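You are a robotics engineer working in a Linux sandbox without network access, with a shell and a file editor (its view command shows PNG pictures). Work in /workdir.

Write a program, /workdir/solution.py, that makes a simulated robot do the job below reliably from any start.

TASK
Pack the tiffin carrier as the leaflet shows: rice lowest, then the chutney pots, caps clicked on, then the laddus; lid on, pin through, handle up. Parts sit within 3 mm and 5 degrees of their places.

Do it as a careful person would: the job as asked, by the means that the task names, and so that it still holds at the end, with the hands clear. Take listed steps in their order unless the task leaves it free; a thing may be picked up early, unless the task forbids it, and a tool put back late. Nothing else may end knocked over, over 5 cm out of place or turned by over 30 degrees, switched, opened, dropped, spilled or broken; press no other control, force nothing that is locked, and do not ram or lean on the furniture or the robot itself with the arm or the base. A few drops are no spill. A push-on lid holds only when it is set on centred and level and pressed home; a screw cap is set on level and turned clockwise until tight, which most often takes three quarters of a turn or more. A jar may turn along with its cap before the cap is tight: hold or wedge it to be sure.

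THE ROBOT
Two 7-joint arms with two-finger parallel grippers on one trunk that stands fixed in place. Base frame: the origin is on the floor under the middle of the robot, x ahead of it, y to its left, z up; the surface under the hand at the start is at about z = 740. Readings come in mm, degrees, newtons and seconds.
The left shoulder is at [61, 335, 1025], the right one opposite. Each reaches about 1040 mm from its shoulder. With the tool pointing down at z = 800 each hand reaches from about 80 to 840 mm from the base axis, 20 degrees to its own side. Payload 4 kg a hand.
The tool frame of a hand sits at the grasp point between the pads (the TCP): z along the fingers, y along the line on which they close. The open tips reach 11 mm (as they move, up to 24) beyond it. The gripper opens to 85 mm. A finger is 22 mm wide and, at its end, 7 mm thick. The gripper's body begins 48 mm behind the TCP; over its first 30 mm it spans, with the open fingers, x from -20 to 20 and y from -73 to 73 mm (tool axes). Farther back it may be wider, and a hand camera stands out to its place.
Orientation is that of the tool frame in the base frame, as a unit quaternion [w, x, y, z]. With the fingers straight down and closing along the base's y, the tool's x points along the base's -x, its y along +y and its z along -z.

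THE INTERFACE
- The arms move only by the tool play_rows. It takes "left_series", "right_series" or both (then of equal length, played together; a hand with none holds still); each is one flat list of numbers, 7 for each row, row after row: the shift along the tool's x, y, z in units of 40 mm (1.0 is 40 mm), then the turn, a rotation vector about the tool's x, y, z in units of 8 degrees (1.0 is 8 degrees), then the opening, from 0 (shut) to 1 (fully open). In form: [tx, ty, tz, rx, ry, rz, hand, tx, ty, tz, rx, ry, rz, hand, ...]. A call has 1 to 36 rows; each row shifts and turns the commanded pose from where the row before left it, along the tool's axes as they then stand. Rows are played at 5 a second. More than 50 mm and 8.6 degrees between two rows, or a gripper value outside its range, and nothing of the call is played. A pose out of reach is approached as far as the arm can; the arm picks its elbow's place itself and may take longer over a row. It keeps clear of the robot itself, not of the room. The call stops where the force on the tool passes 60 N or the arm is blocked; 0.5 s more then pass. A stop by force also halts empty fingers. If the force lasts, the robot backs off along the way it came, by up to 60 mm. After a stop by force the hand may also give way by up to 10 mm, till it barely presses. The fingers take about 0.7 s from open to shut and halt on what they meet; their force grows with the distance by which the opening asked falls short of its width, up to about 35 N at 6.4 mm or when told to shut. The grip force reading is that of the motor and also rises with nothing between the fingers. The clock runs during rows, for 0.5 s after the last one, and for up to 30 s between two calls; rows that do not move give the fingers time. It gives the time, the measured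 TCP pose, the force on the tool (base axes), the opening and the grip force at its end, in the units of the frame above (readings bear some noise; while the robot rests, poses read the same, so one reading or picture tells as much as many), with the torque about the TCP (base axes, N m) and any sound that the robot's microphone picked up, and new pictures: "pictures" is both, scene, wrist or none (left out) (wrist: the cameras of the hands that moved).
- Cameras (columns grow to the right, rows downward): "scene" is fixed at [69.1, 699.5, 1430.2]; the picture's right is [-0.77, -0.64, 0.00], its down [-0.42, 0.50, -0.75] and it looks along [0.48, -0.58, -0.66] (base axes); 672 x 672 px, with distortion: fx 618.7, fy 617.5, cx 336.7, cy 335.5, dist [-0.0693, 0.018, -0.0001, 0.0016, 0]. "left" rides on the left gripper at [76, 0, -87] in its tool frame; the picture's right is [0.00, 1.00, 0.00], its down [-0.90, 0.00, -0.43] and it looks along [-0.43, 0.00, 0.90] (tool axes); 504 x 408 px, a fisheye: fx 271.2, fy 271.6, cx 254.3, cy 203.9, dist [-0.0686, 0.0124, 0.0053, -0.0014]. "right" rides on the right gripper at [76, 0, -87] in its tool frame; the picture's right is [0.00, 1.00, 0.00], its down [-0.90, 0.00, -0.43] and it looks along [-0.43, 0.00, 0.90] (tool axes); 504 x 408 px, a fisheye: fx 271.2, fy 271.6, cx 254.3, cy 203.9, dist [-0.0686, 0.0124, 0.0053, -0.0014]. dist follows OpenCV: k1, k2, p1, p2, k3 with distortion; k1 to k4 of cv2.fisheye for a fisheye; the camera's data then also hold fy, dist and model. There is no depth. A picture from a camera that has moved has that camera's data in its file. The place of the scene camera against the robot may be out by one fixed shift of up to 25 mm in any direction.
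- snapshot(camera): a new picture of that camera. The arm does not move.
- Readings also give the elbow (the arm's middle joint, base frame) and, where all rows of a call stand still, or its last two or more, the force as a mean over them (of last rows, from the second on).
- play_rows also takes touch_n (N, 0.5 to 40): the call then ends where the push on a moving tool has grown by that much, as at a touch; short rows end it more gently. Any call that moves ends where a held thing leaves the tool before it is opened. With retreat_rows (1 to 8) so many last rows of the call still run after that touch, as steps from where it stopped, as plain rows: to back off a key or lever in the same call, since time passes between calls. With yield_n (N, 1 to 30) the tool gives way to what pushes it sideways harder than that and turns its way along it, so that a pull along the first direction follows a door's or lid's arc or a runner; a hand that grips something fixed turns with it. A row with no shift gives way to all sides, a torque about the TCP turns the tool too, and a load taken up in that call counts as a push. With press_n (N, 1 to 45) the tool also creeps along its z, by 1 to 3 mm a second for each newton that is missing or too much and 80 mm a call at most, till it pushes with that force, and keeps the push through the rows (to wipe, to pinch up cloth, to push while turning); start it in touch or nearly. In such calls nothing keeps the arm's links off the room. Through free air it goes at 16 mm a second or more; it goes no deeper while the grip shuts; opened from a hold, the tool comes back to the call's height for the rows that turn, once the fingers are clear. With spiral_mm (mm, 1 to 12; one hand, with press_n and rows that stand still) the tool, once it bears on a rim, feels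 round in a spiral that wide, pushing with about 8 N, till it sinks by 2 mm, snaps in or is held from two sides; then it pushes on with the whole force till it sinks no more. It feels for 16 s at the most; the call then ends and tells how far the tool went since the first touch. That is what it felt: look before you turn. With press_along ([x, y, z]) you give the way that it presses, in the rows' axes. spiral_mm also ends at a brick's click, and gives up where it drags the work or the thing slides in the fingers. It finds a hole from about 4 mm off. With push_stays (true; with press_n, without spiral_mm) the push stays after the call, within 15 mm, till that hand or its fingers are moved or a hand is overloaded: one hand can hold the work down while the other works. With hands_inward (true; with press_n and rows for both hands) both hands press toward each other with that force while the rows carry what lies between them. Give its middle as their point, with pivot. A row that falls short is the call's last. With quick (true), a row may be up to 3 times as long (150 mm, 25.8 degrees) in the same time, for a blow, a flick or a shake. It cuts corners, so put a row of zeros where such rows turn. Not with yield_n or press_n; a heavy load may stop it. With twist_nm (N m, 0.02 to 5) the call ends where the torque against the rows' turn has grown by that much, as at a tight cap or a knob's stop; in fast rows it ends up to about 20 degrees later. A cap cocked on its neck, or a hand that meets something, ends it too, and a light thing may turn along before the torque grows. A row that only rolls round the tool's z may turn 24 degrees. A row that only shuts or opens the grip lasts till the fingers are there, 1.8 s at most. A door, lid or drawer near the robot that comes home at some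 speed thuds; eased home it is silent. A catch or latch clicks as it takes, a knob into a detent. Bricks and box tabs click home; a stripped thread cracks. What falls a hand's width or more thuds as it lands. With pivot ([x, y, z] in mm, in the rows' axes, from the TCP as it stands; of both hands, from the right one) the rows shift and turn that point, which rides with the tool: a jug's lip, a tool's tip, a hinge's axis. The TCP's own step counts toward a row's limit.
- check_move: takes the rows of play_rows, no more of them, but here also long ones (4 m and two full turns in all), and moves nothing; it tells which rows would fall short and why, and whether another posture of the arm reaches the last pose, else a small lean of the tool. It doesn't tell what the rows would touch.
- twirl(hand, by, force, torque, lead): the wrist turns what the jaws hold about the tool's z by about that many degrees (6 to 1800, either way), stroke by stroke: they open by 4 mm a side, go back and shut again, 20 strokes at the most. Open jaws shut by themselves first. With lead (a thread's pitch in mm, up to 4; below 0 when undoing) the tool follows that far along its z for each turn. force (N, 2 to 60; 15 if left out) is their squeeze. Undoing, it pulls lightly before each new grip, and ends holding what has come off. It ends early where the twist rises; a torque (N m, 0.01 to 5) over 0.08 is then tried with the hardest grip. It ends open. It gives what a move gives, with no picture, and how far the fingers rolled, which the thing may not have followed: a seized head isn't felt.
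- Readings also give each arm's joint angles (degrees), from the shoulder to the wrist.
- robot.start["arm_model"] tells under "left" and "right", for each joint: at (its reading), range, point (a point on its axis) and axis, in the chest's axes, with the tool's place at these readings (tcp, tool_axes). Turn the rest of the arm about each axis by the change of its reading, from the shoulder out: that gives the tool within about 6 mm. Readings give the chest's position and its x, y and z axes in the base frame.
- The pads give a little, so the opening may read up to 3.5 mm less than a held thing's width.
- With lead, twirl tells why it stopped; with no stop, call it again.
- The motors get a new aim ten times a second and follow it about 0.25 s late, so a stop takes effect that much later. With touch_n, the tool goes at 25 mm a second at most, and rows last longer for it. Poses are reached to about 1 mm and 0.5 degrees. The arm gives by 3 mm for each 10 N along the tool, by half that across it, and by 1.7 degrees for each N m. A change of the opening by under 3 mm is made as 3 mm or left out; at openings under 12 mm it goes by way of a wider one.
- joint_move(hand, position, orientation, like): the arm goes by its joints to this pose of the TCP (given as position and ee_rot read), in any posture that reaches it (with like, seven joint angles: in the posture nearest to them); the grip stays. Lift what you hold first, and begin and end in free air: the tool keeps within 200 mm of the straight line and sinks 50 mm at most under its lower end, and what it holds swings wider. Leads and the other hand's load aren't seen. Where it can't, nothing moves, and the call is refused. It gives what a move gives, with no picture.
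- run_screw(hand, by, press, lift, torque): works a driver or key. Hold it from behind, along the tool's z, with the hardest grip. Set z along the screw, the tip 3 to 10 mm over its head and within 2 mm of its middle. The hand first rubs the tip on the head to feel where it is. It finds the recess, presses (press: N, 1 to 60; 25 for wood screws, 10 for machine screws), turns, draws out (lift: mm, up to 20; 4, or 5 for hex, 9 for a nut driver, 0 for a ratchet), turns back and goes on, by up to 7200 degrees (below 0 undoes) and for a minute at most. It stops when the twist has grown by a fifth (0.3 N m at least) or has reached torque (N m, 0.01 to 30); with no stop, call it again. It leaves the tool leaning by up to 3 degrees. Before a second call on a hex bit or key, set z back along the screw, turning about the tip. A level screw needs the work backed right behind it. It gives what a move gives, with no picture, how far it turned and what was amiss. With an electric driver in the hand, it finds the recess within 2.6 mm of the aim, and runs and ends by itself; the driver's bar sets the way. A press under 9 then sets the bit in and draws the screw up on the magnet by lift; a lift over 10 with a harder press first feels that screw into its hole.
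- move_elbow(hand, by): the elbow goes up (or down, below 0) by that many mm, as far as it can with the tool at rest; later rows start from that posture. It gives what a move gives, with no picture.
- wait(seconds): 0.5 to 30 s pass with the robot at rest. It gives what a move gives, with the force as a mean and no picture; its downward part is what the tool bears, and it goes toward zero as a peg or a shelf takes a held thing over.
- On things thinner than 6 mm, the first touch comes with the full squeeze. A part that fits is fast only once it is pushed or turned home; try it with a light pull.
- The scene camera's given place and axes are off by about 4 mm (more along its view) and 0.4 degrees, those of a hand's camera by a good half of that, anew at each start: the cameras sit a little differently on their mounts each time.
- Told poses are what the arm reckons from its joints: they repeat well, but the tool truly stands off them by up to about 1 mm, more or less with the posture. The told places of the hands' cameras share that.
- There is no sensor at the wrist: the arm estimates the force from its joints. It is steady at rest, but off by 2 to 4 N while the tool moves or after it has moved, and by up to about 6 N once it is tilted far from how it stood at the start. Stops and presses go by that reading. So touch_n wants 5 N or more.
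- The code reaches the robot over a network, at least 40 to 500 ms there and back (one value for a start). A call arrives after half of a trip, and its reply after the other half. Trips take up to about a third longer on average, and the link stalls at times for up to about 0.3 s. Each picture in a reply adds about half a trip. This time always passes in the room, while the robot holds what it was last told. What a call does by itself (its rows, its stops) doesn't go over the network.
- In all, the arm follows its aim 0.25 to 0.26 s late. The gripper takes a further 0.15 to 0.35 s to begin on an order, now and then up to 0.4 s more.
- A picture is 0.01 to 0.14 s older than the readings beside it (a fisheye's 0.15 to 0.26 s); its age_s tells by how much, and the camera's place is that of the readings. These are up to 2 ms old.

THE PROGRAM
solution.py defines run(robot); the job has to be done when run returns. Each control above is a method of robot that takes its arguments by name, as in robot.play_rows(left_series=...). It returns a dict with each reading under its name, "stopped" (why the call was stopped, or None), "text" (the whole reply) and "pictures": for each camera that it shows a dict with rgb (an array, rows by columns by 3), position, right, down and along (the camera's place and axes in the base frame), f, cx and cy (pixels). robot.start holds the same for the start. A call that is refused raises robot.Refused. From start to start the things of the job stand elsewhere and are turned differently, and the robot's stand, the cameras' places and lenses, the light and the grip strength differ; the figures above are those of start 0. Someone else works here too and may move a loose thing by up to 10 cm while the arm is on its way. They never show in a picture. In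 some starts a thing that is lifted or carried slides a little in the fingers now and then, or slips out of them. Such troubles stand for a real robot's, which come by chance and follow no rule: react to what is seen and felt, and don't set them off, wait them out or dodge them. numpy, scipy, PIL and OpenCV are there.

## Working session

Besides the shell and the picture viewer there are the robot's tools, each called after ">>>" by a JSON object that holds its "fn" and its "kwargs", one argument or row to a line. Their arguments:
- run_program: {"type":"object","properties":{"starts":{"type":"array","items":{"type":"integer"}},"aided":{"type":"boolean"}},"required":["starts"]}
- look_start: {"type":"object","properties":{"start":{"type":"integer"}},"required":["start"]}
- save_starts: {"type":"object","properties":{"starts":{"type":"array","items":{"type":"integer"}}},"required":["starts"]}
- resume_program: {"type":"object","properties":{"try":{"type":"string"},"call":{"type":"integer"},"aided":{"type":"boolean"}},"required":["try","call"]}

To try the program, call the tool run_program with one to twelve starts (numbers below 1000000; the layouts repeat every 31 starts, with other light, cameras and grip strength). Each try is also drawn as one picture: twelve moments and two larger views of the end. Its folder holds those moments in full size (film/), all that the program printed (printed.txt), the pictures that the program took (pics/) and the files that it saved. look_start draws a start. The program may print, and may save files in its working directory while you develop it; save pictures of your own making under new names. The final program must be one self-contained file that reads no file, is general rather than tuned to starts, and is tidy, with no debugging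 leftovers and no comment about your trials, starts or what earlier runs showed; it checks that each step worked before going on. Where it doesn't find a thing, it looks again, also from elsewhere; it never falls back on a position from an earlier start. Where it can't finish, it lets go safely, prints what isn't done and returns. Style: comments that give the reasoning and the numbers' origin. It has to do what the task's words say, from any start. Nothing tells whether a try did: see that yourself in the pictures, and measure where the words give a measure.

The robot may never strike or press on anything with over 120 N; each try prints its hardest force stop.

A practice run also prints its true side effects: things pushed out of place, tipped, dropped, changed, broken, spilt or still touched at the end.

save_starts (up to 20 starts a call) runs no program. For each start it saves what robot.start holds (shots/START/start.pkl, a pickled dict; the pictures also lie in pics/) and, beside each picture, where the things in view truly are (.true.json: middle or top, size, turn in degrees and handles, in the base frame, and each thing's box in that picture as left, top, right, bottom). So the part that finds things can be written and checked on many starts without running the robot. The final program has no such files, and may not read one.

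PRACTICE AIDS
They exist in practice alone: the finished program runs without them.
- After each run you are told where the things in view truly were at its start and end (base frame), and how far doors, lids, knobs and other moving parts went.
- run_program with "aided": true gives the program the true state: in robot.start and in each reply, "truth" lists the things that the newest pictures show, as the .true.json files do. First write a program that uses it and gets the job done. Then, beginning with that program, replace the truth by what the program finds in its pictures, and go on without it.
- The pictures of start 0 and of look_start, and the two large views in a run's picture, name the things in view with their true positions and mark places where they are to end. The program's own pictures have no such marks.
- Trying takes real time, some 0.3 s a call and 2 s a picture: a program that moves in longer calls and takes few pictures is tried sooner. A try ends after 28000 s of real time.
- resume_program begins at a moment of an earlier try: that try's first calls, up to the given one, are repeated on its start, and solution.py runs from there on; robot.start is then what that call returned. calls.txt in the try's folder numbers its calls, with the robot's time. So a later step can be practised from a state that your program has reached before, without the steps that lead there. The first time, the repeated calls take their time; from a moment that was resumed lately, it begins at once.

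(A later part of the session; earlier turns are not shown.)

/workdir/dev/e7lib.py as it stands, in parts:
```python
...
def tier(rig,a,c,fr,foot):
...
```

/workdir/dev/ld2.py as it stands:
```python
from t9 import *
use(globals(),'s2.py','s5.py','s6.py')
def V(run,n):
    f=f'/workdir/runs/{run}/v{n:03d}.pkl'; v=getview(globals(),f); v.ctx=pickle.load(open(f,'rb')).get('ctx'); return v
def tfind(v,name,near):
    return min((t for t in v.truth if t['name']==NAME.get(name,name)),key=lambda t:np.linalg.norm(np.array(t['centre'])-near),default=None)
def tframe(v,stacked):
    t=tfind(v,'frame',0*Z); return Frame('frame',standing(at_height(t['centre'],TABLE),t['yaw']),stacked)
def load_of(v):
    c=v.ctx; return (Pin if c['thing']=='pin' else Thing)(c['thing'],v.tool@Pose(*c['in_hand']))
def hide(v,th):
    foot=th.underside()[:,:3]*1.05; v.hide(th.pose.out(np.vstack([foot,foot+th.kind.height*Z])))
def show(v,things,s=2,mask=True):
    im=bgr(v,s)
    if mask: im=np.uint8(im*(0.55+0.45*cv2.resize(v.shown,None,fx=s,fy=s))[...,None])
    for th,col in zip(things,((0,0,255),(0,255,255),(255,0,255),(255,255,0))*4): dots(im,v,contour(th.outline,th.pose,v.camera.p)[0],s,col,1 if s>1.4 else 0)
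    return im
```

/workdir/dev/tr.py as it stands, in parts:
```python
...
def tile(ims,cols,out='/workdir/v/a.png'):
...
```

```bash
cd /workdir/runs; f(){ grep -v "out of reach, approached as far as the arm can: row 1'\]" $1/dev.txt | grep -v -E "fit [a-z ]+ h(2[0-9]|3[0-9]|[5-9][0-9]|1[0-9][0-9]) " | grep -v -E "fit (cap|laddu|tier|rice tier|.* pot) h2" | cut -c1-150; }; f 024_start2
```

```text
#4 put_down  t=20
#4 survey  t=20
#49 take rice tier right [452.6 153.4] lean0  t=157 real=122
#56   close w3.2 f25.0 off[0.  0.  0.8]
#57 pack rice tier t=177
#59   look load e[-0.2 -0.7  8.5] tilt1 w3.2
#59   fit frame h280 s0.40 d[-0.2 -0.1  0. ] e[-0.3 -1.5  0.5]/0.4d 
#63   look load e[-0.1 -1.3  8.4] tilt1 w3.2
#66 TROUBLE the rice tier does not come to rest at its height
#67 put_down  t=205
#67 leave rice tier t=205
#69   look load e[-1.7 -2.3 17.9] tilt4 w3.2
#73   set_down [ 0.6  0.2 14.1]
#75 survey  t=225
#107 take rice tier right [ 609.8 -582.9] lean0  t=312 real=239
#114   close w3.2 f24.9 off[0.  0.  1.3]
#115 pack rice tier t=330
#117   look load e[-0.4 -0.1  0.4] tilt1 w3.2
#117   fit frame h278 s0.41 d[-0.2 -0.4  0. ] e[-0.9 -0.7  0.5]/0.5d 
#121   look load e[-0.3 -0.8  0.4] tilt1 w3.2
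#124   set_down [ 0.2 -0.5  0.6]
#128   fit frame h280 s0.40 d[ 0.1 -0.1  0. ] e[-0.9 -0.7  0.5]/0.5d 
#128   inspect seen[1.3 0.4] TRUE rice tier off[0. 0.] foot0.4 tilt0
#128 take tier right [636.2 127.4] lean0  t=361 real=273
#135   close w3.2 f24.2 off[0.  0.  0.2]
#136 pack tier t=378
#138   look load e[-0.1 -0.8  0.4] w3.2
#138   fit frame h280 s0.31 d[ 0.3 -0.5  0. ] e[-0.5 -1.3  0.5]/0.4d 
#141   look load e[-0.1 -0.5  0.2] w3.2
#144   set_down [0.1 0.1 0.6]
#148   fit frame h280 s0.37 d[0.  0.5 0. ] e[-0.5 -0.7  0.5]/0.3d 
#148   inspect seen[1.5 0.2] TRUE tier off[1.  0.1] foot0.4 tilt0
#148 take green pot right [ 445.2 -321. ] lean6  t=404 real=305
#155   close w45.6 f19.5 off[-0.4  0.   0.2]
#156 pack green pot t=422
#159   look load e[ 0.7 -0.4 -0.2] tilt1 w45.6
#159   fit frame h280 s0.32 d[-0.1  0.9  0. ] e[-0.6  0.2  0.5]/0.5d 
#162   look load e[ 0.4 -0.6 -0.1] tilt1 w45.6
#165   set_down [-0.4  0.3 -0.3]
#169   fit frame h280 s0.32 d[0.2 0.1 0. ] e[-0.5  0.2  0.5]/0.3d 
#169   inspect seen[ 0.8 -1.1] TRUE green pot off[ 0.2 -2.4] foot0.0 tilt0
#169 take red pot right [ 463.8 -100.6] lean15  t=452 real=342
#177   close w45.6 f18.9 off[ 0.5  0.  -0.4]
#178 pack red pot t=475
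#181   look load e[ 0.3 -1.5 -0.2] w45.6
#181   fit frame h280 s0.32 d[-0.6  0.1  0. ] e[-1.1  0.3  0.5]/-0.9d 
#184   look load e[ 0.2 -1.3 -0.5] w45.6
#187   set_down [ 0.2  0.5 -0.2]
#191   fit frame h280 s0.37 d[ 0.2 -0.3  0. ] e[-0.9  0.   0.5]/-0.1d 
#191   inspect seen[-2.3  0.3] TRUE red pot off[-1.5 -0.5] foot0.0 tilt0
#191 nudge red pot t=505
#198   set_down [ 0.3 -0.3  1.4]
#202   fit frame h280 s0.37 d[ 0.1 -0.4  0. ] e[-0.8 -0.4  0.5]/-0.4d 
#202   inspect seen[ 0.6 -0.4] TRUE red pot off[ 1.5 -0.3] foot0.0 tilt0
#202 take white pot right [ 763.6 -339.4] lean15  t=530 real=398
#209   close w45.2 f18.0 off[0. 0. 0.]
#210 pack white pot t=550
#213   look load e[ 0.6  0.9 -4.7] tilt2 w44.8
#213   fit frame h280 s0.32 d[-1.   0.4  0. ] e[-1.8  0.1  0.5]/1.3d 
#216   look load e[ 0.7  0.9 -4.3] tilt2 w44.8
#219 TROUBLE the white pot does not come to rest at its height
#220 put_down  t=574
#220 leave white pot t=574
#223   look load e[-1.3 -0.9 -7.8] tilt3 w44.8
#226 TROUBLE the white pot does not come to rest at its height
#227 leave white pot t=596
#229   look load e[-0.7  1.4 -7.8] tilt3 w44.8
#232 TROUBLE the white pot does not come to rest at its height
#233 leave white pot t=616
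#235   look load e[ -0.4   1.1 -13.4] tilt3 w44.5
#238 TROUBLE the white pot does not come to rest at its height
#239 TROUBLE the white pot can't be put down
#239 put_down  t=634
#239 leave white pot t=634
#241   look load e[ -1.9  -0.9 -13.5] tilt4 w44.5
#244 TROUBLE the white pot does not come to rest at its height
#245 leave white pot t=654
#247   look load e[ -0.5   0.9 -13.2] tilt3 w44.5
#250 TROUBLE the white pot does not come to rest at its height
#251 leave white pot t=675
#254   look load e[ -0.1   0.3 -13.5] tilt3 w44.5
#257 TROUBLE the white pot does not come to rest at its height
#258 TROUBLE the white pot can't be put down
#258 put_down  t=694
#258 leave white pot t=694
#261   look load e[ -1.5  -0.1 -14. ] tilt4 w44.5
#264 TROUBLE the white pot does not come to rest at its height
#265 leave white pot t=717
#268   look load e[ -0.2   1.  -13.6] tilt3 w44.5
#271 TROUBLE the white pot does not come to rest at its height
#272 leave white pot t=739
#274   look load e[ -0.1   0.8 -13.7] tilt4 w44.5
#277 TROUBLE the white pot does not come to rest at its height
#278 TROUBLE the white pot can't be put down
#278 put_down  t=756
#278 leave white pot t=756
#280   look load e[ -1.6  -0.4 -13.3] tilt4 w44.5
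#283 TROUBLE the white pot does not come to rest at its height
#284 leave white pot t=777
#286   look load e[ -0.5   0.9 -12.8] tilt3 w44.5
#289 TROUBLE the white pot does not come to rest at its height
#290 TEXT ['stopped in row 7 (right hand): the held thing left the tool; the commanded pose is now the measured one']
#290 TROUBLE the right arm was stopped: stopped in row 7 (right hand): the held thing left the tool; the commanded pose is now the measured one
#291 survey  t=798
#323 take white pot right [ 511.4 -431.6] lean10 slant t=902 real=709
#331   close w45.6 f18.4 off[-0.6  0.  -0.2]
#332 pack white pot t=920
#335   look load e[-0.2  0.2  0.2] tilt1 w45.6
#335   fit frame h281 s0.35 d[-0.9 -0.3  0. ] e[-1.9 -0.6  0.5]/4.7d 
#338   look load e[ 0.3 -0.4  0.5] tilt1 w45.6
#341   set_down [ 0.7  0.6 -2.3]
#345   fit frame h280 s0.29 d[0.5 1.6 0. ] e[-1.3  1.   0.5]/0.4d 
#345   inspect seen[3.6 2. ] TRUE white pot off[2.3 2. ] foot0.0 tilt0
#345 nudge white pot t=948
#353   set_down [ 0.4 -0.1 -0.6]
#357   fit frame h280 s0.30 d[0.2 0.  0. ] e[-1.2  1.   0.5]/-0.1d 
#357   inspect seen[ 1.9 -0.1] TRUE white pot off[ 0.4 -0.1] foot0.0 tilt0
#357 take cap right [ 445.2 -431.9] lean6  t=975 real=766
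#364   close w52.1 f28.2 off[-0.2  0.   0.1]
#365 pack cap t=994
#368   look load e[ 0.2 -0.6  0.4] w52.1
#368   fit frame h280 s0.35 d[ 0.6 -0.9  0. ] e[-0.5  0.1  0.5]/0.5d 
#371   look load e[-0.3 -0.6 -0.5] w52.1
#374   set_down [-0.4  0.7  1.3]
#376 TEXT ['heard: snap']
#383   fit frame h280 s0.35 d[-0.1  0.2  0. ] e[-0.6  0.3  0.5]/0.8d 
#383   inspect seen[ 0.3 -0.9] TRUE cap off[-0.8 -1.5] foot0.0 tilt0
#383 take cap right [ 608.4 -267.5] lean15  t=1031 real=824
#390   close w52.8 f28.1 off[-0.8  0.  -0.1]
#391 pack cap t=1053
#394   look load e[-0.3 -1.5  0.2] w52.8
#394   fit frame h279 s0.36 d[-0.4 -0.4  0. ] e[-1.  -0.1  0.5]/-0.6d 
#397   look load e[-0.4 -1.8  0.3] w52.8
#400   set_down [ 0.6 -0.3  1.4]
#402 TEXT ['heard: snap']
#409   fit frame h280 s0.35 d[ 0.4 -0.2  0. ] e[-0.6 -0.3  0.5]/-0.2d 
#409   inspect seen[-1.7  0.6] TRUE cap off[-1.5  0.5] foot0.0 tilt0
#409 nudge cap t=1089
#416   set_down [ 0.  -0.3  0.1]
#420   fit frame h279 s0.36 d[0.3 0.  0. ] e[-0.4 -0.3  0.5]/0.2d 
#420   inspect seen[-1.1 -0.2] TRUE cap off[-1.5 -0.5] foot0.0 tilt0
#420 nudge cap t=1114
#427   set_down [0.2 0.2 0.1]
#431   fit frame h280 s0.36 d[-0.5  0.1  0. ] e[-0.9 -0.2  0.5]/0.5d 
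#431   inspect seen[-1.6 -0.5] TRUE cap off[-1.5 -0.5] foot0.0 tilt0
#431 take cap right [844.7 -44.1] lean25  t=1140 real=924
#438   close w52.4 f27.9 off[-0.5  0.   0.2]
#439 leave cap t=1160
#441   look load e[-1.3 -0.8  0.5] tilt1 w52.4
#445   set_down [0.  0.1 0.7]
#447 take cap right [ 567. -331.] lean15  t=1180 real=956
#454   close w52.8 f28.4 off[-1.   0.  -0.3]
#455 pack cap t=1196
#458   look load e[ 0.5 -0.4  0.1] w52.8
#458   fit frame h280 s0.32 d[-1.1  0.2  0. ] e[-1.9  0.   0.5]/1.5d 
#461   look load e[-0.  -0.8  0.2] w52.8
#464   set_down [0.1 0.7 1.7]
#466 TEXT ['heard: snap']
#473   fit frame h281 s0.29 d[0.9 0.2 0. ] e[-1.   0.2  0.5]/1.5d 
#473   inspect seen[ 1.4 -0.5] TRUE cap off[ 1.4 -0. ] foot0.0 tilt0
#475 take tier left [641.7 325.6] lean0  t=1250 real=1023
#482   close w3.6 f25.2 off[0.  0.  0.7]
#483 pack tier t=1268
#485   look load e[ 0.2 -0.2 -0.1] w3.6
#485   fit frame h282 s0.32 d[0.9 0.4 0. ] e[-0.1  0.7  0.5]/0.3d 
#488   look load e[ 0.7 -0.6  0.1] w3.6
#491   set_down [ 0.1 -0.4 -0.4]
#495   fit frame h280 s0.38 d[0.9 0.1 0. ] e[0.8 0.7 0.5]/0.2d 
#495   inspect seen[ 0.5 -0.4] TRUE tier off[ 0.1 -1. ] foot0.4 tilt0
#497 take laddu right [ 491.4 -507.7] lean20  t=1310 real=1068
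#506 TEXT ['stopped in row 3 (right hand): the held thing left the tool; the commanded pose is now the measured one']
#506 TROUBLE the right arm was stopped: stopped in row 3 (right hand): the held thing left the tool; the commanded pose is now the measured one
#507 put_down  t=1330
```

```bash
cd /workdir/runs; f(){ grep -v "out of reach, approached as far as the arm can: row 1'\]" $1/dev.txt | grep -v -E "fit [a-z ]+ h(2[0-9]|3[0-9]|[5-9][0-9]|1[0-9][0-9]) " | grep -v -E "fit (cap|laddu|tier|rice tier|.* pot) h2" | grep -v -E "put_down|survey|pack|nudge" | cut -c1-130; }; f 024_start3
```

```text
#49 take frame right [647.6 -22. ] lean0  t=141 real=111
#52   fit frame h271 s0.45 d[0.4 0.4 0. ] e[-1.   1.3  0.5]/0.4d 
#54   fit frame h259 s0.44 d[-0.1  0.   0. ] e[-1.1  1.3  0.5]/1.3d 
#57   close w3.1 f39.0 off[-0.6  0.  -0. ]
#58 leave frame t=159
#60   look load e[0.7 2.1 0.9]/0.5d tilt1 w2.8
#64   set_down [ 0.2 -0.1  0.5]
#66 take rice tier right [508.3 175.8] lean0  t=177 real=143
#74   close w4.0 f39.7 off[0.  0.  2.1]
#77   look load e[-0.8  1.7  1.3] w4.0
#77   fit frame h279 s0.42 d[-1.3 -0.7  0. ] e[-1.3  1.3  0.5]/-0.1d 
#81   look load e[0.1 1.2 4.2] tilt1 w3.7
#84 TROUBLE the rice tier does not come to rest at its height
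#85 leave rice tier t=220
#87   look load e[-0.2  0.8  5.1] tilt1 w3.7
#91   set_down [0.3 0.6 3.7]
#125 take rice tier right [ 610.1 -583.3] lean0  t=324 real=248
#132   close w4.0 f39.6 off[0.  0.  1.8]
#135   look load e[-0.6  1.   3.8] tilt1 w3.7
#135   fit frame h280 s0.44 d[-0.9  0.4  0. ] e[-1.5  1.3  0.5]/0.5d 
#139   look load e[-0.3  0.7  3.7] tilt1 w3.7
#142 TROUBLE the rice tier does not come to rest at its height
#143 leave rice tier t=365
#145   look load e[-0.2  1.4  4.4] tilt1 w3.7
#149   set_down [-0.1 -0.3  2.8]
#183 take rice tier right [ 609.1 -584.2] lean0  t=468 real=347
#190   close w3.7 f39.4 off[0.  0.  2.3]
#193   look load e[-0.4  1.   1.2] tilt1 w3.7
#193   fit frame h278 s0.44 d[-0.6  0.6  0. ] e[-1.4  1.5  0.5]/0.4d 
#197   look load e[0.4 0.8 0.6] tilt1 w3.7
#200   set_down [-0.4 -0.4  0.7]
#204   fit frame h280 s0.44 d[0.9 0.1 0. ] e[-0.5  1.6  0.5]/0.7d 
#204   inspect seen[ 0.4 -1.2] TRUE rice tier off[-0.2 -2. ] foot0.4 tilt0
#206 take tier left [688.6 336.2] lean0  t=520 real=387
#213   close w3.7 f38.5 off[0.  0.  0.9]
#216   look load e[0.4 0.5 0.4] tilt1 w3.7
#216   fit frame h281 s0.35 d[ 2.  -0.4  0. ] e[1.4 1.1 0.5]/-1.4d 
#219   look load e[0.2 0.3 0.2] w3.7
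#222   set_down [-0.2 -0.2  0.4]
#226   fit frame h280 s0.39 d[-1.6 -0.5  0. ] e[-0.1  0.6  0.5]/0.7d 
#226   inspect seen[0.5 0.8] TRUE tier off[0.1 1. ] foot0.4 tilt0
#226 take green pot left [480.1  39.9] lean6  t=563 real=423
#233   close w45.6 f20.2 off[-2.   0.   0.4]
#236   look load e[0.3 0.  0.4] w45.6
#236   fit frame h280 s0.31 d[-0.2  0.2  0. ] e[-0.3  0.8  0.5]/0.2d 
#239   look load e[ 0.6 -0.6  0.3] tilt1 w45.6
#242   set_down [ 0.2 -0.   0.1]
#246   fit frame h279 s0.35 d[-0.1 -0.2  0. ] e[-0.4  0.6  0.5]/0.2d 
#246   inspect seen[-0.5  0.1] TRUE green pot off[-1.3 -1.2] foot0.0 tilt0
#248 take red pot right [478.1 -95.6] lean15  t=614 real=464
#256   close w45.6 f19.8 off[ 0.8  0.  -0.5]
#259   look load e[-0.6  0.5  0.5] w45.6
#259   fit frame h280 s0.27 d[-0.2  1.2  0. ] e[-0.6  1.8  0.5]/-0.2d 
#262   look load e[-0.3  1.1 -0.5] tilt1 w45.6
#265   set_down [ 0.7 -0.2 -0.2]
#269   fit frame h279 s0.36 d[-0.3 -0.6  0. ] e[-0.9  1.2  0.5]/0.4d 
#269   inspect seen[-1.3  0.9] TRUE red pot off[-0.4  0.5] foot0.0 tilt0
#276   set_down [ 0.3  0.4 -1.6]
#280   fit frame h280 s0.35 d[0.3 0.4 0. ] e[-0.6  1.7  0.5]/0.1d 
#280   inspect seen[0.1 0.6] TRUE red pot off[0.6 0.4] foot0.0 tilt0
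#282 take white pot left [ 480.6 -176.8] lean15  t=686 real=521
#290   close w45.6 f16.9 off[-0.7  0.   0.4]
#293   look load e[-0.1  0.5 -0.1] w45.6
#293   fit frame h281 s0.39 d[-0.3 -1.7  0. ] e[-0.9 -0.   0.5]/0.5d 
#296   look load e[0.6 0.4 0.6] tilt1 w45.6
#299   set_down [0.5 0.  0.4]
#303   fit frame h280 s0.36 d[0.  0.4 0. ] e[-0.9  0.4  0.5]/0.6d 
#303   inspect seen[ 1.6 -0.5] TRUE white pot off[ 0.6 -0.2] foot0.0 tilt0
#310   set_down [-0.1 -0.6  0.8]
#314   fit frame h280 s0.36 d[0.3 0.1 0. ] e[-0.5  0.5  0.5]/0.2d 
#314   inspect seen[-0.5  1.6] TRUE white pot off[-2.1  2.1] foot0.0 tilt0
#316 take cap right [ 607.3 -392.5] lean15  t=760 real=572
#323   close w53.3 f41.9 off[-0.7  0.  -0.7]
#326   look load e[-1.2  1.6  0.6] tilt1 w53.3
#326   fit frame h280 s0.36 d[-0.2  1.5  0. ] e[-0.7  1.9  0.5]/0.1d 
#329   look load e[-1.3  1.8  1.1] w53.3
#332   set_down [-0.3  0.1  2.3]
#334 TEXT ['heard: snap']
#341   fit frame h280 s0.37 d[0.1 0.1 0. ] e[-0.6  2.   0.5]/0.4d 
#341   inspect seen[-1.7  4.2] TRUE cap off[-2.8  4. ] foot0.0 tilt0
#348   set_down [-0.1  0.  -0.1]
#352   fit frame h280 s0.37 d[-0.5 -0.1  0. ] e[-1.1  1.9  0.5]/0.8d 
#352   inspect seen[1.7 1.4] TRUE cap off[0.9 0.6] foot0.0 tilt0
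#359   set_down [0.3 0.1 0. ]
#363   fit frame h280 s0.36 d[0.3 0.4 0. ] e[-0.9  2.3  0.5]/0.4d 
#363   inspect seen[-1.1 -1. ] TRUE cap off[-2.3 -1.1] foot0.0 tilt0
#363 take cap right [ 816.6 -311.7] lean15  t=859 real=656
#370   close w53.3 f41.5 off[-0.5  0.   0.2]
#374   look load e[-0.1  0.5  0.4] w53.3
#374   fit frame h282 s0.34 d[ 0.6 -3.   0. ] e[-0.2 -0.7  0.5]/2.1d 
#377   look load e[-0.3  0.7  0.1] w53.3
#381   set_down [0.2 0.5 1.8]
#383 TEXT ['heard: snap']
#390   fit frame h281 s0.35 d[-0.3  1.6  0. ] e[-0.5  0.8  0.5]/0.2d 
#390   inspect seen[ 0.6 -0.2] TRUE cap off[0.6 0.4] foot0.0 tilt0
#390 take cap right [ 525.9 -292.6] lean15  t=911 real=709
#397   close w52.4 f42.2 off[-0.5  0.   0.2]
#401   look load e[-0.2  1.   0.6] w52.4
#401   fit frame h280 s0.37 d[-0.6  0.7  0. ] e[-1.2  1.6  0.5]/1.1d 
#404   look load e[-0.9  1.9  0.6] tilt1 w52.4
#407   set_down [ 0.5 -0.2  1.9]
#409 TEXT ['heard: snap']
#416   fit frame h280 s0.34 d[-0.1 -0.1  0. ] e[-1.3  1.5  0.5]/0.4d 
#416   inspect seen[-0.2  2.9] TRUE cap off[-0.   2.9] foot0.0 tilt0
#423   set_down [0.  0.4 0.4]
#427   fit frame h280 s0.34 d[ 0.4 -0.1  0. ] e[-0.9  1.4  0.5]/0.8d 
#427   inspect seen[-0.6  0.6] TRUE cap off[-1.2  1. ] foot0.0 tilt0
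#429 take tier left [672.6 164.8] lean0  t=1002 real=795
#436   close w4.0 f39.0 off[0.  0.  0.4]
#439   look load e[0.6 0.4 0.2] w4.0
#439   fit frame h282 s0.29 d[ 1.3 -0.5  0. ] e[0.4 0.9 0.5]/1.7d 
#442   look load e[-0.1  0.1  0.1] w4.0
#445   set_down [ 0.1 -0.4  0.4]
#449   fit frame h279 s0.37 d[-0.5 -0.4  0. ] e[-0.1  0.4  0.5]/0.9d 
#449   inspect seen[0.5 1.4] TRUE tier off[0.1 1. ] foot0.4 tilt0
#451 take laddu right [ 718.5 -508.9] lean20  t=1058 real=839
#460   close w40.3 f4.8 off[-0.5  0.   0. ]
#464   look load e[ 0.3 -0.1  0.6] tilt2 w40.3
#464   fit frame h280 s0.43 d[-0.8  1.5  0. ] e[-0.9  2.   0.5]/0.5d 
#467   look load e[-0.4  1.   0.2] tilt2 w40.3
#469   set_down [ 0.1 -0.9  0.7]
#473   fit frame h280 s0.38 d[ 0.1 -0.3  0. ] e[-0.9  1.7  0.5]/0.7d 
#473   inspect seen[-1.3 -1. ] TRUE laddu off[-1.2  0. ] foot0.0 tilt0
#481   set_down [0.2 0.2 1. ]
#485   fit frame h280 s0.38 d[0.1 0.2 0. ] e[-0.8  1.8  0.5]/0.5d 
#485   inspect seen[0.7 1.3] TRUE laddu off[1.  1.8] foot0.0 tilt0
#485 take laddu right [ 461.3 -421.9] lean20  t=1123 real=887
#497 TEXT ['stopped in row 3 (right hand): the held thing left the tool; the commanded pose is now the measured one']
#497 TROUBLE the right arm was stopped: stopped in row 3 (right hand): the held thing left the tool; the commanded pose is now the
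#498 TEXT ['heard: thud', 'stopped in row 14 (right hand): the held thing left the tool; the commanded pose is now the measured on
#498 TROUBLE the right arm was stopped: stopped in row 14 (right hand): the held thing left the tool; the commanded pose is now th
#499 TEXT ['heard: thud']
#590 TROUBLE not found: laddu
#682 TROUBLE not found: laddu
#774 TROUBLE not found: laddu
```

```bash
cd /workdir/runs; s(){ grep -A1 -E "^#($2) " $1/log.txt | grep -v '^--' | sed -E 's/right_ee_rot[^|]*\|//; s/right_torque[^|]*\|//; s/right_joint[^|]*//; s/right_mean[^|]*\|//; s/right_//g' | cut -c1-300; }; s 024_start2 '50[2-7]'; echo; s 024_start3 '49[1-9]'; echo;  s 024_start1 '61[3-9]|620'
```

```text
#502 play_rows {'series': 16, 'touch_n': 6}
clock: 1320.2 | position: [490.1, -512.4, 773.2] |  force: [-0.3, -2.7, 1.2] |   grip_width: 60.4 | finger_force: 0.0 | 
#503 snapshot {'camera': 'right'}
taken
#504 play_rows {'series': 3}
clock: 1322.7 | position: [490.1, -512.4, 773.3] |  force: [-0.2, -2.9, 1.3] |   grip_width: 40.5 | finger_force: 0.0 | 
#505 play_rows {'series': 3}
clock: 1324.4 | position: [490.1, -512.4, 773.3] |  force: [-0.1, -2.9, 1.3] |   grip_width: 46.4 | finger_force: 0.0 | 
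#506 play_rows {'series': 3}
clock: 1326.5 | position: [490.0, -512.4, 773.6] |  force: [0.0, -2.8, 1.5] |   grip_width: 40.5 | finger_force: 6.7 | | stopped in row 3 (right hand): the held thing left the tool; the commanded pose is now the measured one
#507 play_rows {'series': 14}
clock: 1330.0 | position: [489.4, -513.7, 1019.4] |  force: [-1.6, -1.6, -0.6] |   grip_width: 40.5 | finger_force: 2.2 | 

#491 play_rows {'series': 15, 'touch_n': 6}
clock: 1136.2 | position: [465.1, -418.8, 773.1] |  force: [1.5, 0.1, 0.7] |   grip_width: 60.5 | finger_force: 0.1 | 
#492 snapshot {'camera': 'right'}
taken
#493 play_rows {'series': 3}
clock: 1138.0 | position: [465.0, -418.8, 773.1] |  force: [1.5, 0.1, 0.8] |   grip_width: 40.3 | finger_force: 0.0 | 
#494 play_rows {'series': 3}
clock: 1139.6 | position: [465.0, -418.8, 773.1] |  force: [1.6, 0.1, 0.8] |   grip_width: 46.5 | finger_force: 0.1 | 
#495 play_rows {'series': 3}
clock: 1141.2 | position: [465.0, -418.8, 773.1] |  force: [1.3, -0.3, 0.6] |   grip_width: 38.8 | finger_force: 0.5 | 
#496 play_rows {'series': 3}
clock: 1142.6 | position: [465.0, -418.8, 773.1] |  force: [1.1, -0.3, 0.7] |   grip_width: 46.5 | finger_force: 0.0 | 
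#497 play_rows {'series': 3}
clock: 1145.0 | position: [465.0, -418.7, 773.3] |  force: [1.2, -0.3, 0.7] |   grip_width: 40.9 | finger_force: 1.8 | | stopped in row 3 (right hand): the held thing left the tool; the commanded pose is now the measured one
#498 play_rows {'series': 14}
clock: 1148.5 | position: [465.1, -418.4, 1019.6] |  force: [0.0, 1.8, 1.8] |   grip_width: 46.5 | finger_force: 1.5 | | heard: thud | stopped in row 14 (right hand): the held thing left the tool; the commanded pose is now the measured one
#499 play_rows {'series': 7}
clock: 1150.5 | position: [450.6, -415.4, 1110.9] |  force: [0.3, -1.1, 2.4] |  grip_width: 37.2 | finger_force: 0.1 | | heard: thud

#613 snapshot {'camera': 'right'}
taken
#614 play_rows {'series': 3}
clock: 1458.7 | position: [668.3, -537.4, 774.8] |  force: [1.8, 1.8, 0.2] |   grip_width: 40.4 | finger_force: 0.0 | 
#615 play_rows {'series': 3}
clock: 1460.3 | position: [668.3, -537.4, 774.8] |  force: [1.8, 1.7, 0.2] |   grip_width: 46.4 | finger_force: 0.0 | 
#616 play_rows {'series': 3}
clock: 1461.8 | position: [668.3, -537.4, 775.0] |  force: [1.7, 2.1, 0.5] |   grip_width: 38.4 | finger_force: 0.2 | 
#617 play_rows {'series': 3}
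clock: 1463.4 | position: [668.2, -537.5, 774.4] |  force: [1.9, 2.2, 0.4] |   grip_width: 46.4 | finger_force: 0.1 | 
#618 play_rows {'series': 3}
clock: 1464.9 | position: [668.2, -537.5, 774.4] |  force: [1.8, 2.3, 0.5] |   grip_width: 38.4 | finger_force: 4.7 | 
#619 play_rows {'series': 14}
clock: 1466.7 | position: [668.1, -537.6, 876.1] |  force: [0.6, 2.9, -0.5] |  grip_width: 36.4 | finger_force: 0.0 | | stopped in row 6 (right hand): the held thing left the tool; the commanded pose is now the measured one
#620 play_rows {'series': 3}
clock: 1468.3 | position: [668.1, -537.9, 876.5] |  force: [0.7, 2.9, -0.4] |   grip_width: 46.4 | finger_force: 0.1 | 
```

```bash
cd /workdir/runs; f(){ grep -v "out of reach, approached as far as the arm can: row 1'\]" $1/dev.txt | grep -v -E "fit [a-z ]+ h(2[0-9]|3[0-9]|[5-9][0-9]|1[0-9][0-9]) " | grep -v -E "fit (cap|laddu|tier|rice tier|.* pot) h2" | grep -v -E "put_down|survey|pack|fit frame|look load" | cut -c1-130; }; f 024_start26; grep "fit pin" 024_start26/dev.txt | head -20
```

```text
#49 take frame right [556.5 -82.7] lean0  t=160 real=126
#56   close w2.9 f36.4 off[ 1.1  0.  -0. ]
#57 leave frame t=177
#64   set_down [-0.3  0.1  0.4]
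#66 take rice tier right [485.4 142.9] lean0  t=199 real=161
#73   close w4.0 f37.7 off[0. 0. 1.]
#83   set_down [-0.   0.2  0.9]
#87   inspect seen[-0.3  0.2] TRUE rice tier off[-0.9  1.1] foot0.4 tilt0
#87 take tier right [655.7 136.2] lean0  t=245 real=198
#94   close w3.1 f36.4 off[0.  0.  0.3]
#105   set_down [0.6 0.2 0.4]
#109   inspect seen[-0.9  1. ] TRUE tier off[-0.8  2.1] foot0.4 tilt0
#109 take green pot right [ 709.9 -397. ] lean15  t=292 real=235
#116   close w45.1 f18.5 off[-0.1  0.   0.4]
#128   set_down [ 0.7 -0.2 -0.3]
#133   inspect seen[-0.1  2.4] TRUE green pot off[-0.1  0.7] foot0.0 tilt0
#133 nudge green pot t=342
#141   set_down [-0.  -0.1  0.7]
#145   inspect seen[-0.1  0.5] TRUE green pot off[-0.2 -0.3] foot0.0 tilt0
#145 take red pot right [ 597.4 -574.8] lean15  t=370 real=290
#152   close w45.1 f18.3 off[-0.5  0.  -0.1]
#162   set_down [ 0.4 -0.4  0.3]
#166   inspect seen[-1.6  0.5] TRUE red pot off[-1.3  1.6] foot0.0 tilt0
#166 take white pot right [ 405.3 -395.4] lean15  t=418 real=325
#173   close w45.6 f18.3 off[-0.1  0.   0.5]
#183   set_down [-0.   0.2  0.1]
#188   inspect seen[-0.3  0.1] TRUE white pot off[-1.4 -0. ] foot0.0 tilt0
#190 take cap left [ 402.8 -132.4] lean6  t=484 real=371
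#197   close w52.8 f39.9 off[-0.9  0.  -1. ]
#208   set_down [0.4 0.5 3.4]
#210 TEXT ['heard: snap']
#217   inspect seen[0.5 3.3] TRUE cap off[0.1 2.7] foot0.0 tilt0
#217 nudge cap t=546
#224   set_down [-0.1 -0.4 -0.9]
#228   inspect seen[ 0.2 -1. ] TRUE cap off[-0.2 -0.3] foot0.0 tilt0
#228 nudge cap t=571
#235   set_down [-0.1  0.2 -0.2]
#239   inspect seen[-0.4 -0.4] TRUE cap off[-1.2 -0.2] foot0.0 tilt0
#241 take cap right [ 509.3 -496.3] lean15  t=605 real=478
#248   close w53.2 f40.2 off[ 0.6  0.  -0.2]
#257 TROUBLE the cap does not come to rest at its height
#258 leave cap t=644
#266   set_down [0.1 0.4 0.1]
#300 take cap right [ 524.7 -518.4] lean15  t=773 real=603
#307   close w53.2 f40.8 off[ 0.8  0.  -0. ]
#318   set_down [0.2 0.3 2.1]
#320 TEXT ['heard: snap']
#327   inspect seen[-4.3  1.2] TRUE cap off[-4.3  1.9] foot0.0 tilt0
#327 nudge cap t=835
#334   set_down [0.  0.3 0.1]
#338   inspect seen[-0.9 -0.3] TRUE cap off[-0.4  0.5] foot0.0 tilt0
#338 take cap right [ 523.9 -281.5] lean15  t=862 real=678
#347   close w52.4 f40.8 off[ 0.2  0.  -0.5]
#356   set_down [0.4 0.3 3. ]
#357 TEXT ['heard: snap']
#364   inspect seen[-0.6 -1. ] TRUE cap off[-1.4 -0. ] foot0.0 tilt0
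#364 nudge cap t=918
#372   set_down [-0.5 -0.1 -0.4]
#376   inspect seen[ 0.6 -0.3] TRUE cap off[0.7 0.8] foot0.0 tilt0
#378 take tier left [658.6 345.4] lean0  t=961 real=758
#385   close w3.6 f37.4 off[ 0.   0.  -0.5]
#394   set_down [-0.2  0.   0.6]
#398   inspect seen[0.4 2. ] TRUE tier off[-0.8  2.1] foot0.4 tilt0
#398 nudge tier t=1005
#405   set_down [-0.3  0.4 -0.7]
#409   inspect seen[-0.8  0.2] TRUE tier off[-2.   0.2] foot0.4 tilt0
#411 take laddu right [ 563.2 -386.7] lean20  t=1046 real=825
#420   close w39.6 f3.1 off[-0.6  0.  -0.8]
#430   set_down [0.5 0.5 0.2]
#434   inspect seen[-1.9 -0.7] TRUE laddu off[-1.2  0. ] foot0.0 tilt0
#434 nudge laddu t=1093
#445   set_down [ 0.1 -0.2  0.5]
#449   inspect seen[-0.1 -0.1] TRUE laddu off[0.9 0.8] foot0.0 tilt0
#449 take laddu right [ 452.  -273.8] lean20  t=1122 real=882
#459   close w40.0 f4.6 off[0.3 0.  1. ]
#467   set_down [-0.1  0.1  0.1]
#471   inspect seen[ 0.  -0.2] TRUE laddu off[-0.8  0.9] foot0.0 tilt0
#471 take laddu right [754.9 -21.1] lean20  t=1168 real=914
#480   close w40.4 f5.7 off[-0.8  0.   0.3]
#488   set_down [-0.4 -0.6  1.1]
#492   inspect seen[0.9 1. ] TRUE laddu off[0.4 2.1] foot0.0 tilt0
#492 nudge laddu t=1210
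#500   set_down [ 1.  -0.4  0.8]
#504   inspect seen[-0.3 -0.4] TRUE laddu off[-0.8  0.2] foot0.0 tilt0
#504 take laddu right [ 597.4 -249.6] lean11  t=1235 real=966
#513   close w40.4 f5.5 off[ 0.1  0.  -0. ]
#523   set_down [ 0.5 -0.5  1.2]
#528   inspect seen[-2.7  1.2] TRUE laddu off[-2.   1.4] foot0.0 tilt0
#528 nudge laddu t=1286
#536   set_down [-0.3 -0.1  1. ]
#540   inspect seen[0.3 0.2] TRUE laddu off[1.  1.1] foot0.0 tilt0
#542 take lid left [468.3 330.2] lean0  t=1327 real=1029
#544   fit lid h280 s0.46 d[-1.9  0.3  0. ] e[-0.6  0.4  0. ] 
#548   fit lid h40 s0.50 d[ 0.  -0.8  0. ] e[-0.4 -0.7  0. ] 
#549   close w27.6 f40.2 off[-0.6  0.  -0.4]
#550 TEXT ['stopped in row 6 (left hand): the held thing left the tool; the commanded pose is now the measured one']
#550 TROUBLE the left arm was stopped: stopped in row 6 (left hand): the held thing left the tool; the commanded pose is now the m
#583 take lid left [465.8 331.3] lean0  t=1436 real=1098
#585   fit lid h278 s0.46 d[0.5 0.3 0. ] e[0.3 0.5 0. ] 
#589   fit lid h42 s0.50 d[-0.3  0.1  0. ] e[ 0.2 -0.5  0. ] 
#590   close w27.6 f40.5 off[-1.1  0.   0.6]
#599   set_down [-0.  -0.1  0.4]
#603   fit lid h280 s0.46 d[0.7 0.4 0. ] e[ 0.1  0.1 -0.4] 
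#603   inspect seen[-0.7  0.9] TRUE lid off[-0.9  1.1] foot0.4 tilt0
#603 take pin left [813.9 -89.2] lean40  t=1477 real=1135
#605   fit pin h310 s0.34 d[ 0.9 -2.9  0. ] e[ 0.2 -1.5 -0.2]/-0.2d 
#609 TROUBLE the pin is no longer where it was
#642 take pin left [813.8 -89.5] lean40  t=1587 real=1207
#644   fit pin h309 s0.34 d[ 1.5 -3.4  0. ] e[ 0.5 -2.4 -0.2]/-0.4d 
#648 TROUBLE the pin is no longer where it was
#681 take pin left [813.8 -88.9] lean40  t=1700 real=1284
#683   fit pin h311 s0.35 d[ 1.4 -4.3  0. ] e[ 0.7 -2.5 -0.2]/-0.2d 
#687 TROUBLE the pin is no longer where it was
#720 take pin left [813.8 -89.2] lean40  t=1810 real=1362
#722   fit pin h312 s0.34 d[ 0.7 -0.6  0. ] e[-0.5  0.6 -0.2]/-0.6d 
#726 TROUBLE the pin is no longer where it was
#605   fit pin h310 s0.34 d[ 0.9 -2.9  0. ] e[ 0.2 -1.5 -0.2]/-0.2d 
#607   fit pin h87 s0.34 d[0.  0.4 0. ] e[-0.2 -1.2 -0.2]/-0.5d 
#609   fit pin h27 s0.23 d[0. 0. 0.] e[-0.2 -1.2 -0.2]/-0.5d FAIL
#644   fit pin h309 s0.34 d[ 1.5 -3.4  0. ] e[ 0.5 -2.4 -0.2]/-0.4d 
#646   fit pin h86 s0.35 d[-0.7  1.3  0. ] e[-0.4 -1.2 -0.2]/-0.6d 
#648   fit pin h28 s0.22 d[0. 0. 0.] e[-0.4 -1.2 -0.2]/-0.6d FAIL
#683   fit pin h311 s0.35 d[ 1.4 -4.3  0. ] e[ 0.7 -2.5 -0.2]/-0.2d 
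#685   fit pin h86 s0.34 d[-0.4  1.2  0. ] e[-0.3 -1.5 -0.2]/-0.5d 
#687   fit pin h27 s0.22 d[0. 0. 0.] e[-0.3 -1.5 -0.2]/-0.5d FAIL
#722   fit pin h312 s0.34 d[ 0.7 -0.6  0. ] e[-0.5  0.6 -0.2]/-0.6d 
#724   fit pin h86 s0.33 d[ 0.  -1.7  0. ] e[-0.4 -1.  -0.2]/-0.5d 
#726   fit pin h28 s0.22 d[0. 0. 0.] e[-0.4 -1.  -0.2]/-0.5d FAIL
```

```bash
cd /workdir/runs; ls 024_start26 | grep -v '^v[0-9]' ; cat 024_start26/printed.txt | cut -c1-250 | tail; nproc; free -g | head -2; du -sh /workdir/runs; df -h /workdir | tail -1; cat /workdir/dev/t9.py | head -30; cat /workdir/dev/ld.py
```

```text
calls.txt
dev.txt
film
film.png
log.txt
pics
printed.txt
solution.py
the cap does not come to rest at its height; looking again
the left arm was stopped: stopped in row 6 (left hand): the held thing left the tool; the commanded pose is now the measured one; looking again
the pin is no longer where it was; looking again
the pin is no longer where it was; looking again
the pin is no longer where it was; looking again
the pin is no longer where it was; looking again
Not done: pin, handle
ric1.4 tie2.2 gre0.7 gre0.4 red2.1 whi1.4 cap2.7 cap0.4 cap1.2 cap4.7 cap0.7 cap1.4 cap1.1 tie2.2 tie2.0 lad1.2 lad1.2 lad1.2 lad2.1 lad0.8 lad2.4 lad1.5 lid1.4 real 1374s
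2
               total        used        free      shared  buff/cache   available
Mem:               3           0           3           0           0           3
1.5G	/workdir/runs
/dev/vda        252G  3.1G   79G   4% /
from ld import *
use(globals(),'s1.py','s3.py','s4.py')
import time
np.set_printoptions(precision=1,suppress=True,linewidth=170)
NAME={'frame':'tiffin frame','tier':'tiffin tier','lid':'tiffin lid','cap':'blue pot cap','pin':'locking pin','red pot':'chutney pot','green pot':'chutney pot','white pot':'chutney pot'}
def tr_things(vs):
    out=[]
    for v in vs[::-1]:
        for t in v.truth or []:
            if not any(o['name']==t['name'] and apart(o['centre'],t['centre'])<5 for o in out): out.append(t)
    return out
def err(th,T):
    c=th.pose.out((91.5,0,0)) if th.name=='pin' else th.pose.p
    t=min((t for t in T if t['name']==NAME.get(th.name,th.name)),key=lambda t:apart(t['centre'],c),default=None)
    if t is None: return 'notruth'
    s=f"{apart(t['centre'],c):.1f}"
    if th.name=='frame': s+=f"/{wrap(th.pose.yaw-t['yaw']):.1f}d"
    if th.name=='pin': s+=f"/{wrap(th.pose.yaw+180-t['yaw']):.1f}d z{th.pose.p[2]-TABLE:.1f},{th.pose.out((195,0,0))[2]-TABLE:.1f} dz{c[2]-t['centre'][2]:.1f}"
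    return s
def drawmap(m,things,fix):
    im=np.uint8(np.dstack([m.bare*160]*3)); P=lambda p:(int((p[1]+1150)/3),int(p[0]/3))
    for x,y,z,r in np.vstack([fix]+[t.posts() for t in things]): cv2.circle(im,P((x,y)),int(r/3),(255,int(min(255,z-740)),0),1)
    return np.ascontiguousarray(im[::-1,::-1])
if __name__=='__main__':
  ims=[]
  for s in (2,11,13,17,10,22):
    vs=getviews(globals(),f'020_start{s}'); T=tr_things(vs)
    for h in('left','right'):
        w=[v for v in vs if v.hand==h]
        if calibrate(w[:-2]) is None: print('no cal',h)
import sys,glob,pickle,os; sys.path.insert(0,'/workdir/dev')
from tr import *
def use(g,*files):
    for f in files: exec(compile(open('/workdir/dev/'+f).read(),f,'exec'),g)
def getview(g,f,err=True):
    d=pickle.load(open(f,'rb')); v=g['View'](d['pic'],g['Pose'](d['p'],d['R']),d['w'],d.get('mount',np.array([75.7,0,-87])),d['err'] if err else np.zeros(6)); v.hand=d['hand']; v.truth=d.get('truth'); v.file=f; return v
def getviews(g,run,err=True): return [getview(g,f,err) for f in sorted(glob.glob(f'/workdir/runs/{run}/v*.pkl'))]
def bgr(v,s=1): 
    im=np.ascontiguousarray(v.rgb[...,::-1]); im=cv2.resize(im,None,fx=s,fy=s,interpolation=cv2.INTER_CUBIC if s>=1 else cv2.INTER_AREA)
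    cv2.putText(im,os.path.basename(getattr(v,'file','')),(3,12),0,.45,(0,255,255)); return im
def dots(im,v,P,s=1,col=(0,0,255),r=0):
    for x,y in (v.project(P).reshape(-1,2)+.5)*s-.5:
        if abs(x)<5000 and abs(y)<5000: cv2.circle(im,(int(round(x)),int(round(y))),r,col,-1)
```

```bash
cd /workdir/dev
cat > t20.py <<'E'
from ld2 import *
ims=[]
for run,n in (('024_start2',63),('024_start2',69),('024_start2',216),('024_start2',235),('024_start1',375),('024_start3',467)):
    v=V(run,n); th=load_of(v); ims.append(show(v,[th],1,mask=False))
cv2.imwrite('/workdir/v/a.png',tile(ims,3))
E
grep -n "def tile" -A6 *.py | head -12; python3 t20.py
```

```text
tr.py:27:def tile(ims,cols,out='/workdir/v/a.png'):
tr.py-28-    rows=[ims[i:i+cols] for i in range(0,len(ims),cols)]
tr.py-29-    W=np.zeros((sum(max(i.shape[0] for i in r) for r in rows),max(sum(i.shape[1] for i in r) for r in rows),3),np.uint8); y=0
tr.py-30-    for r in rows:
tr.py-31-        x=0
tr.py-32-        for i in r: W[y:y+i.shape[0],x:x+i.shape[1]]=i; x+=i.shape[1]
tr.py-33-        y+=max(i.shape[0] for i in r)Traceback (most recent call last):
  File "/workdir/dev/t20.py", line 5, in <module>
    cv2.imwrite('/workdir/v/a.png',tile(ims,3))
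    ~~~~~~~~~~~^^^^^^^^^^^^^^^^^^^^^^^^^^^^^^^^
cv2.error: OpenCV(4.12.0) /io/opencv/modules/imgcodecs/src/loadsave.cpp:1146: error: (-215:Assertion failed) !_img.empty() in function 'imwrite'
```

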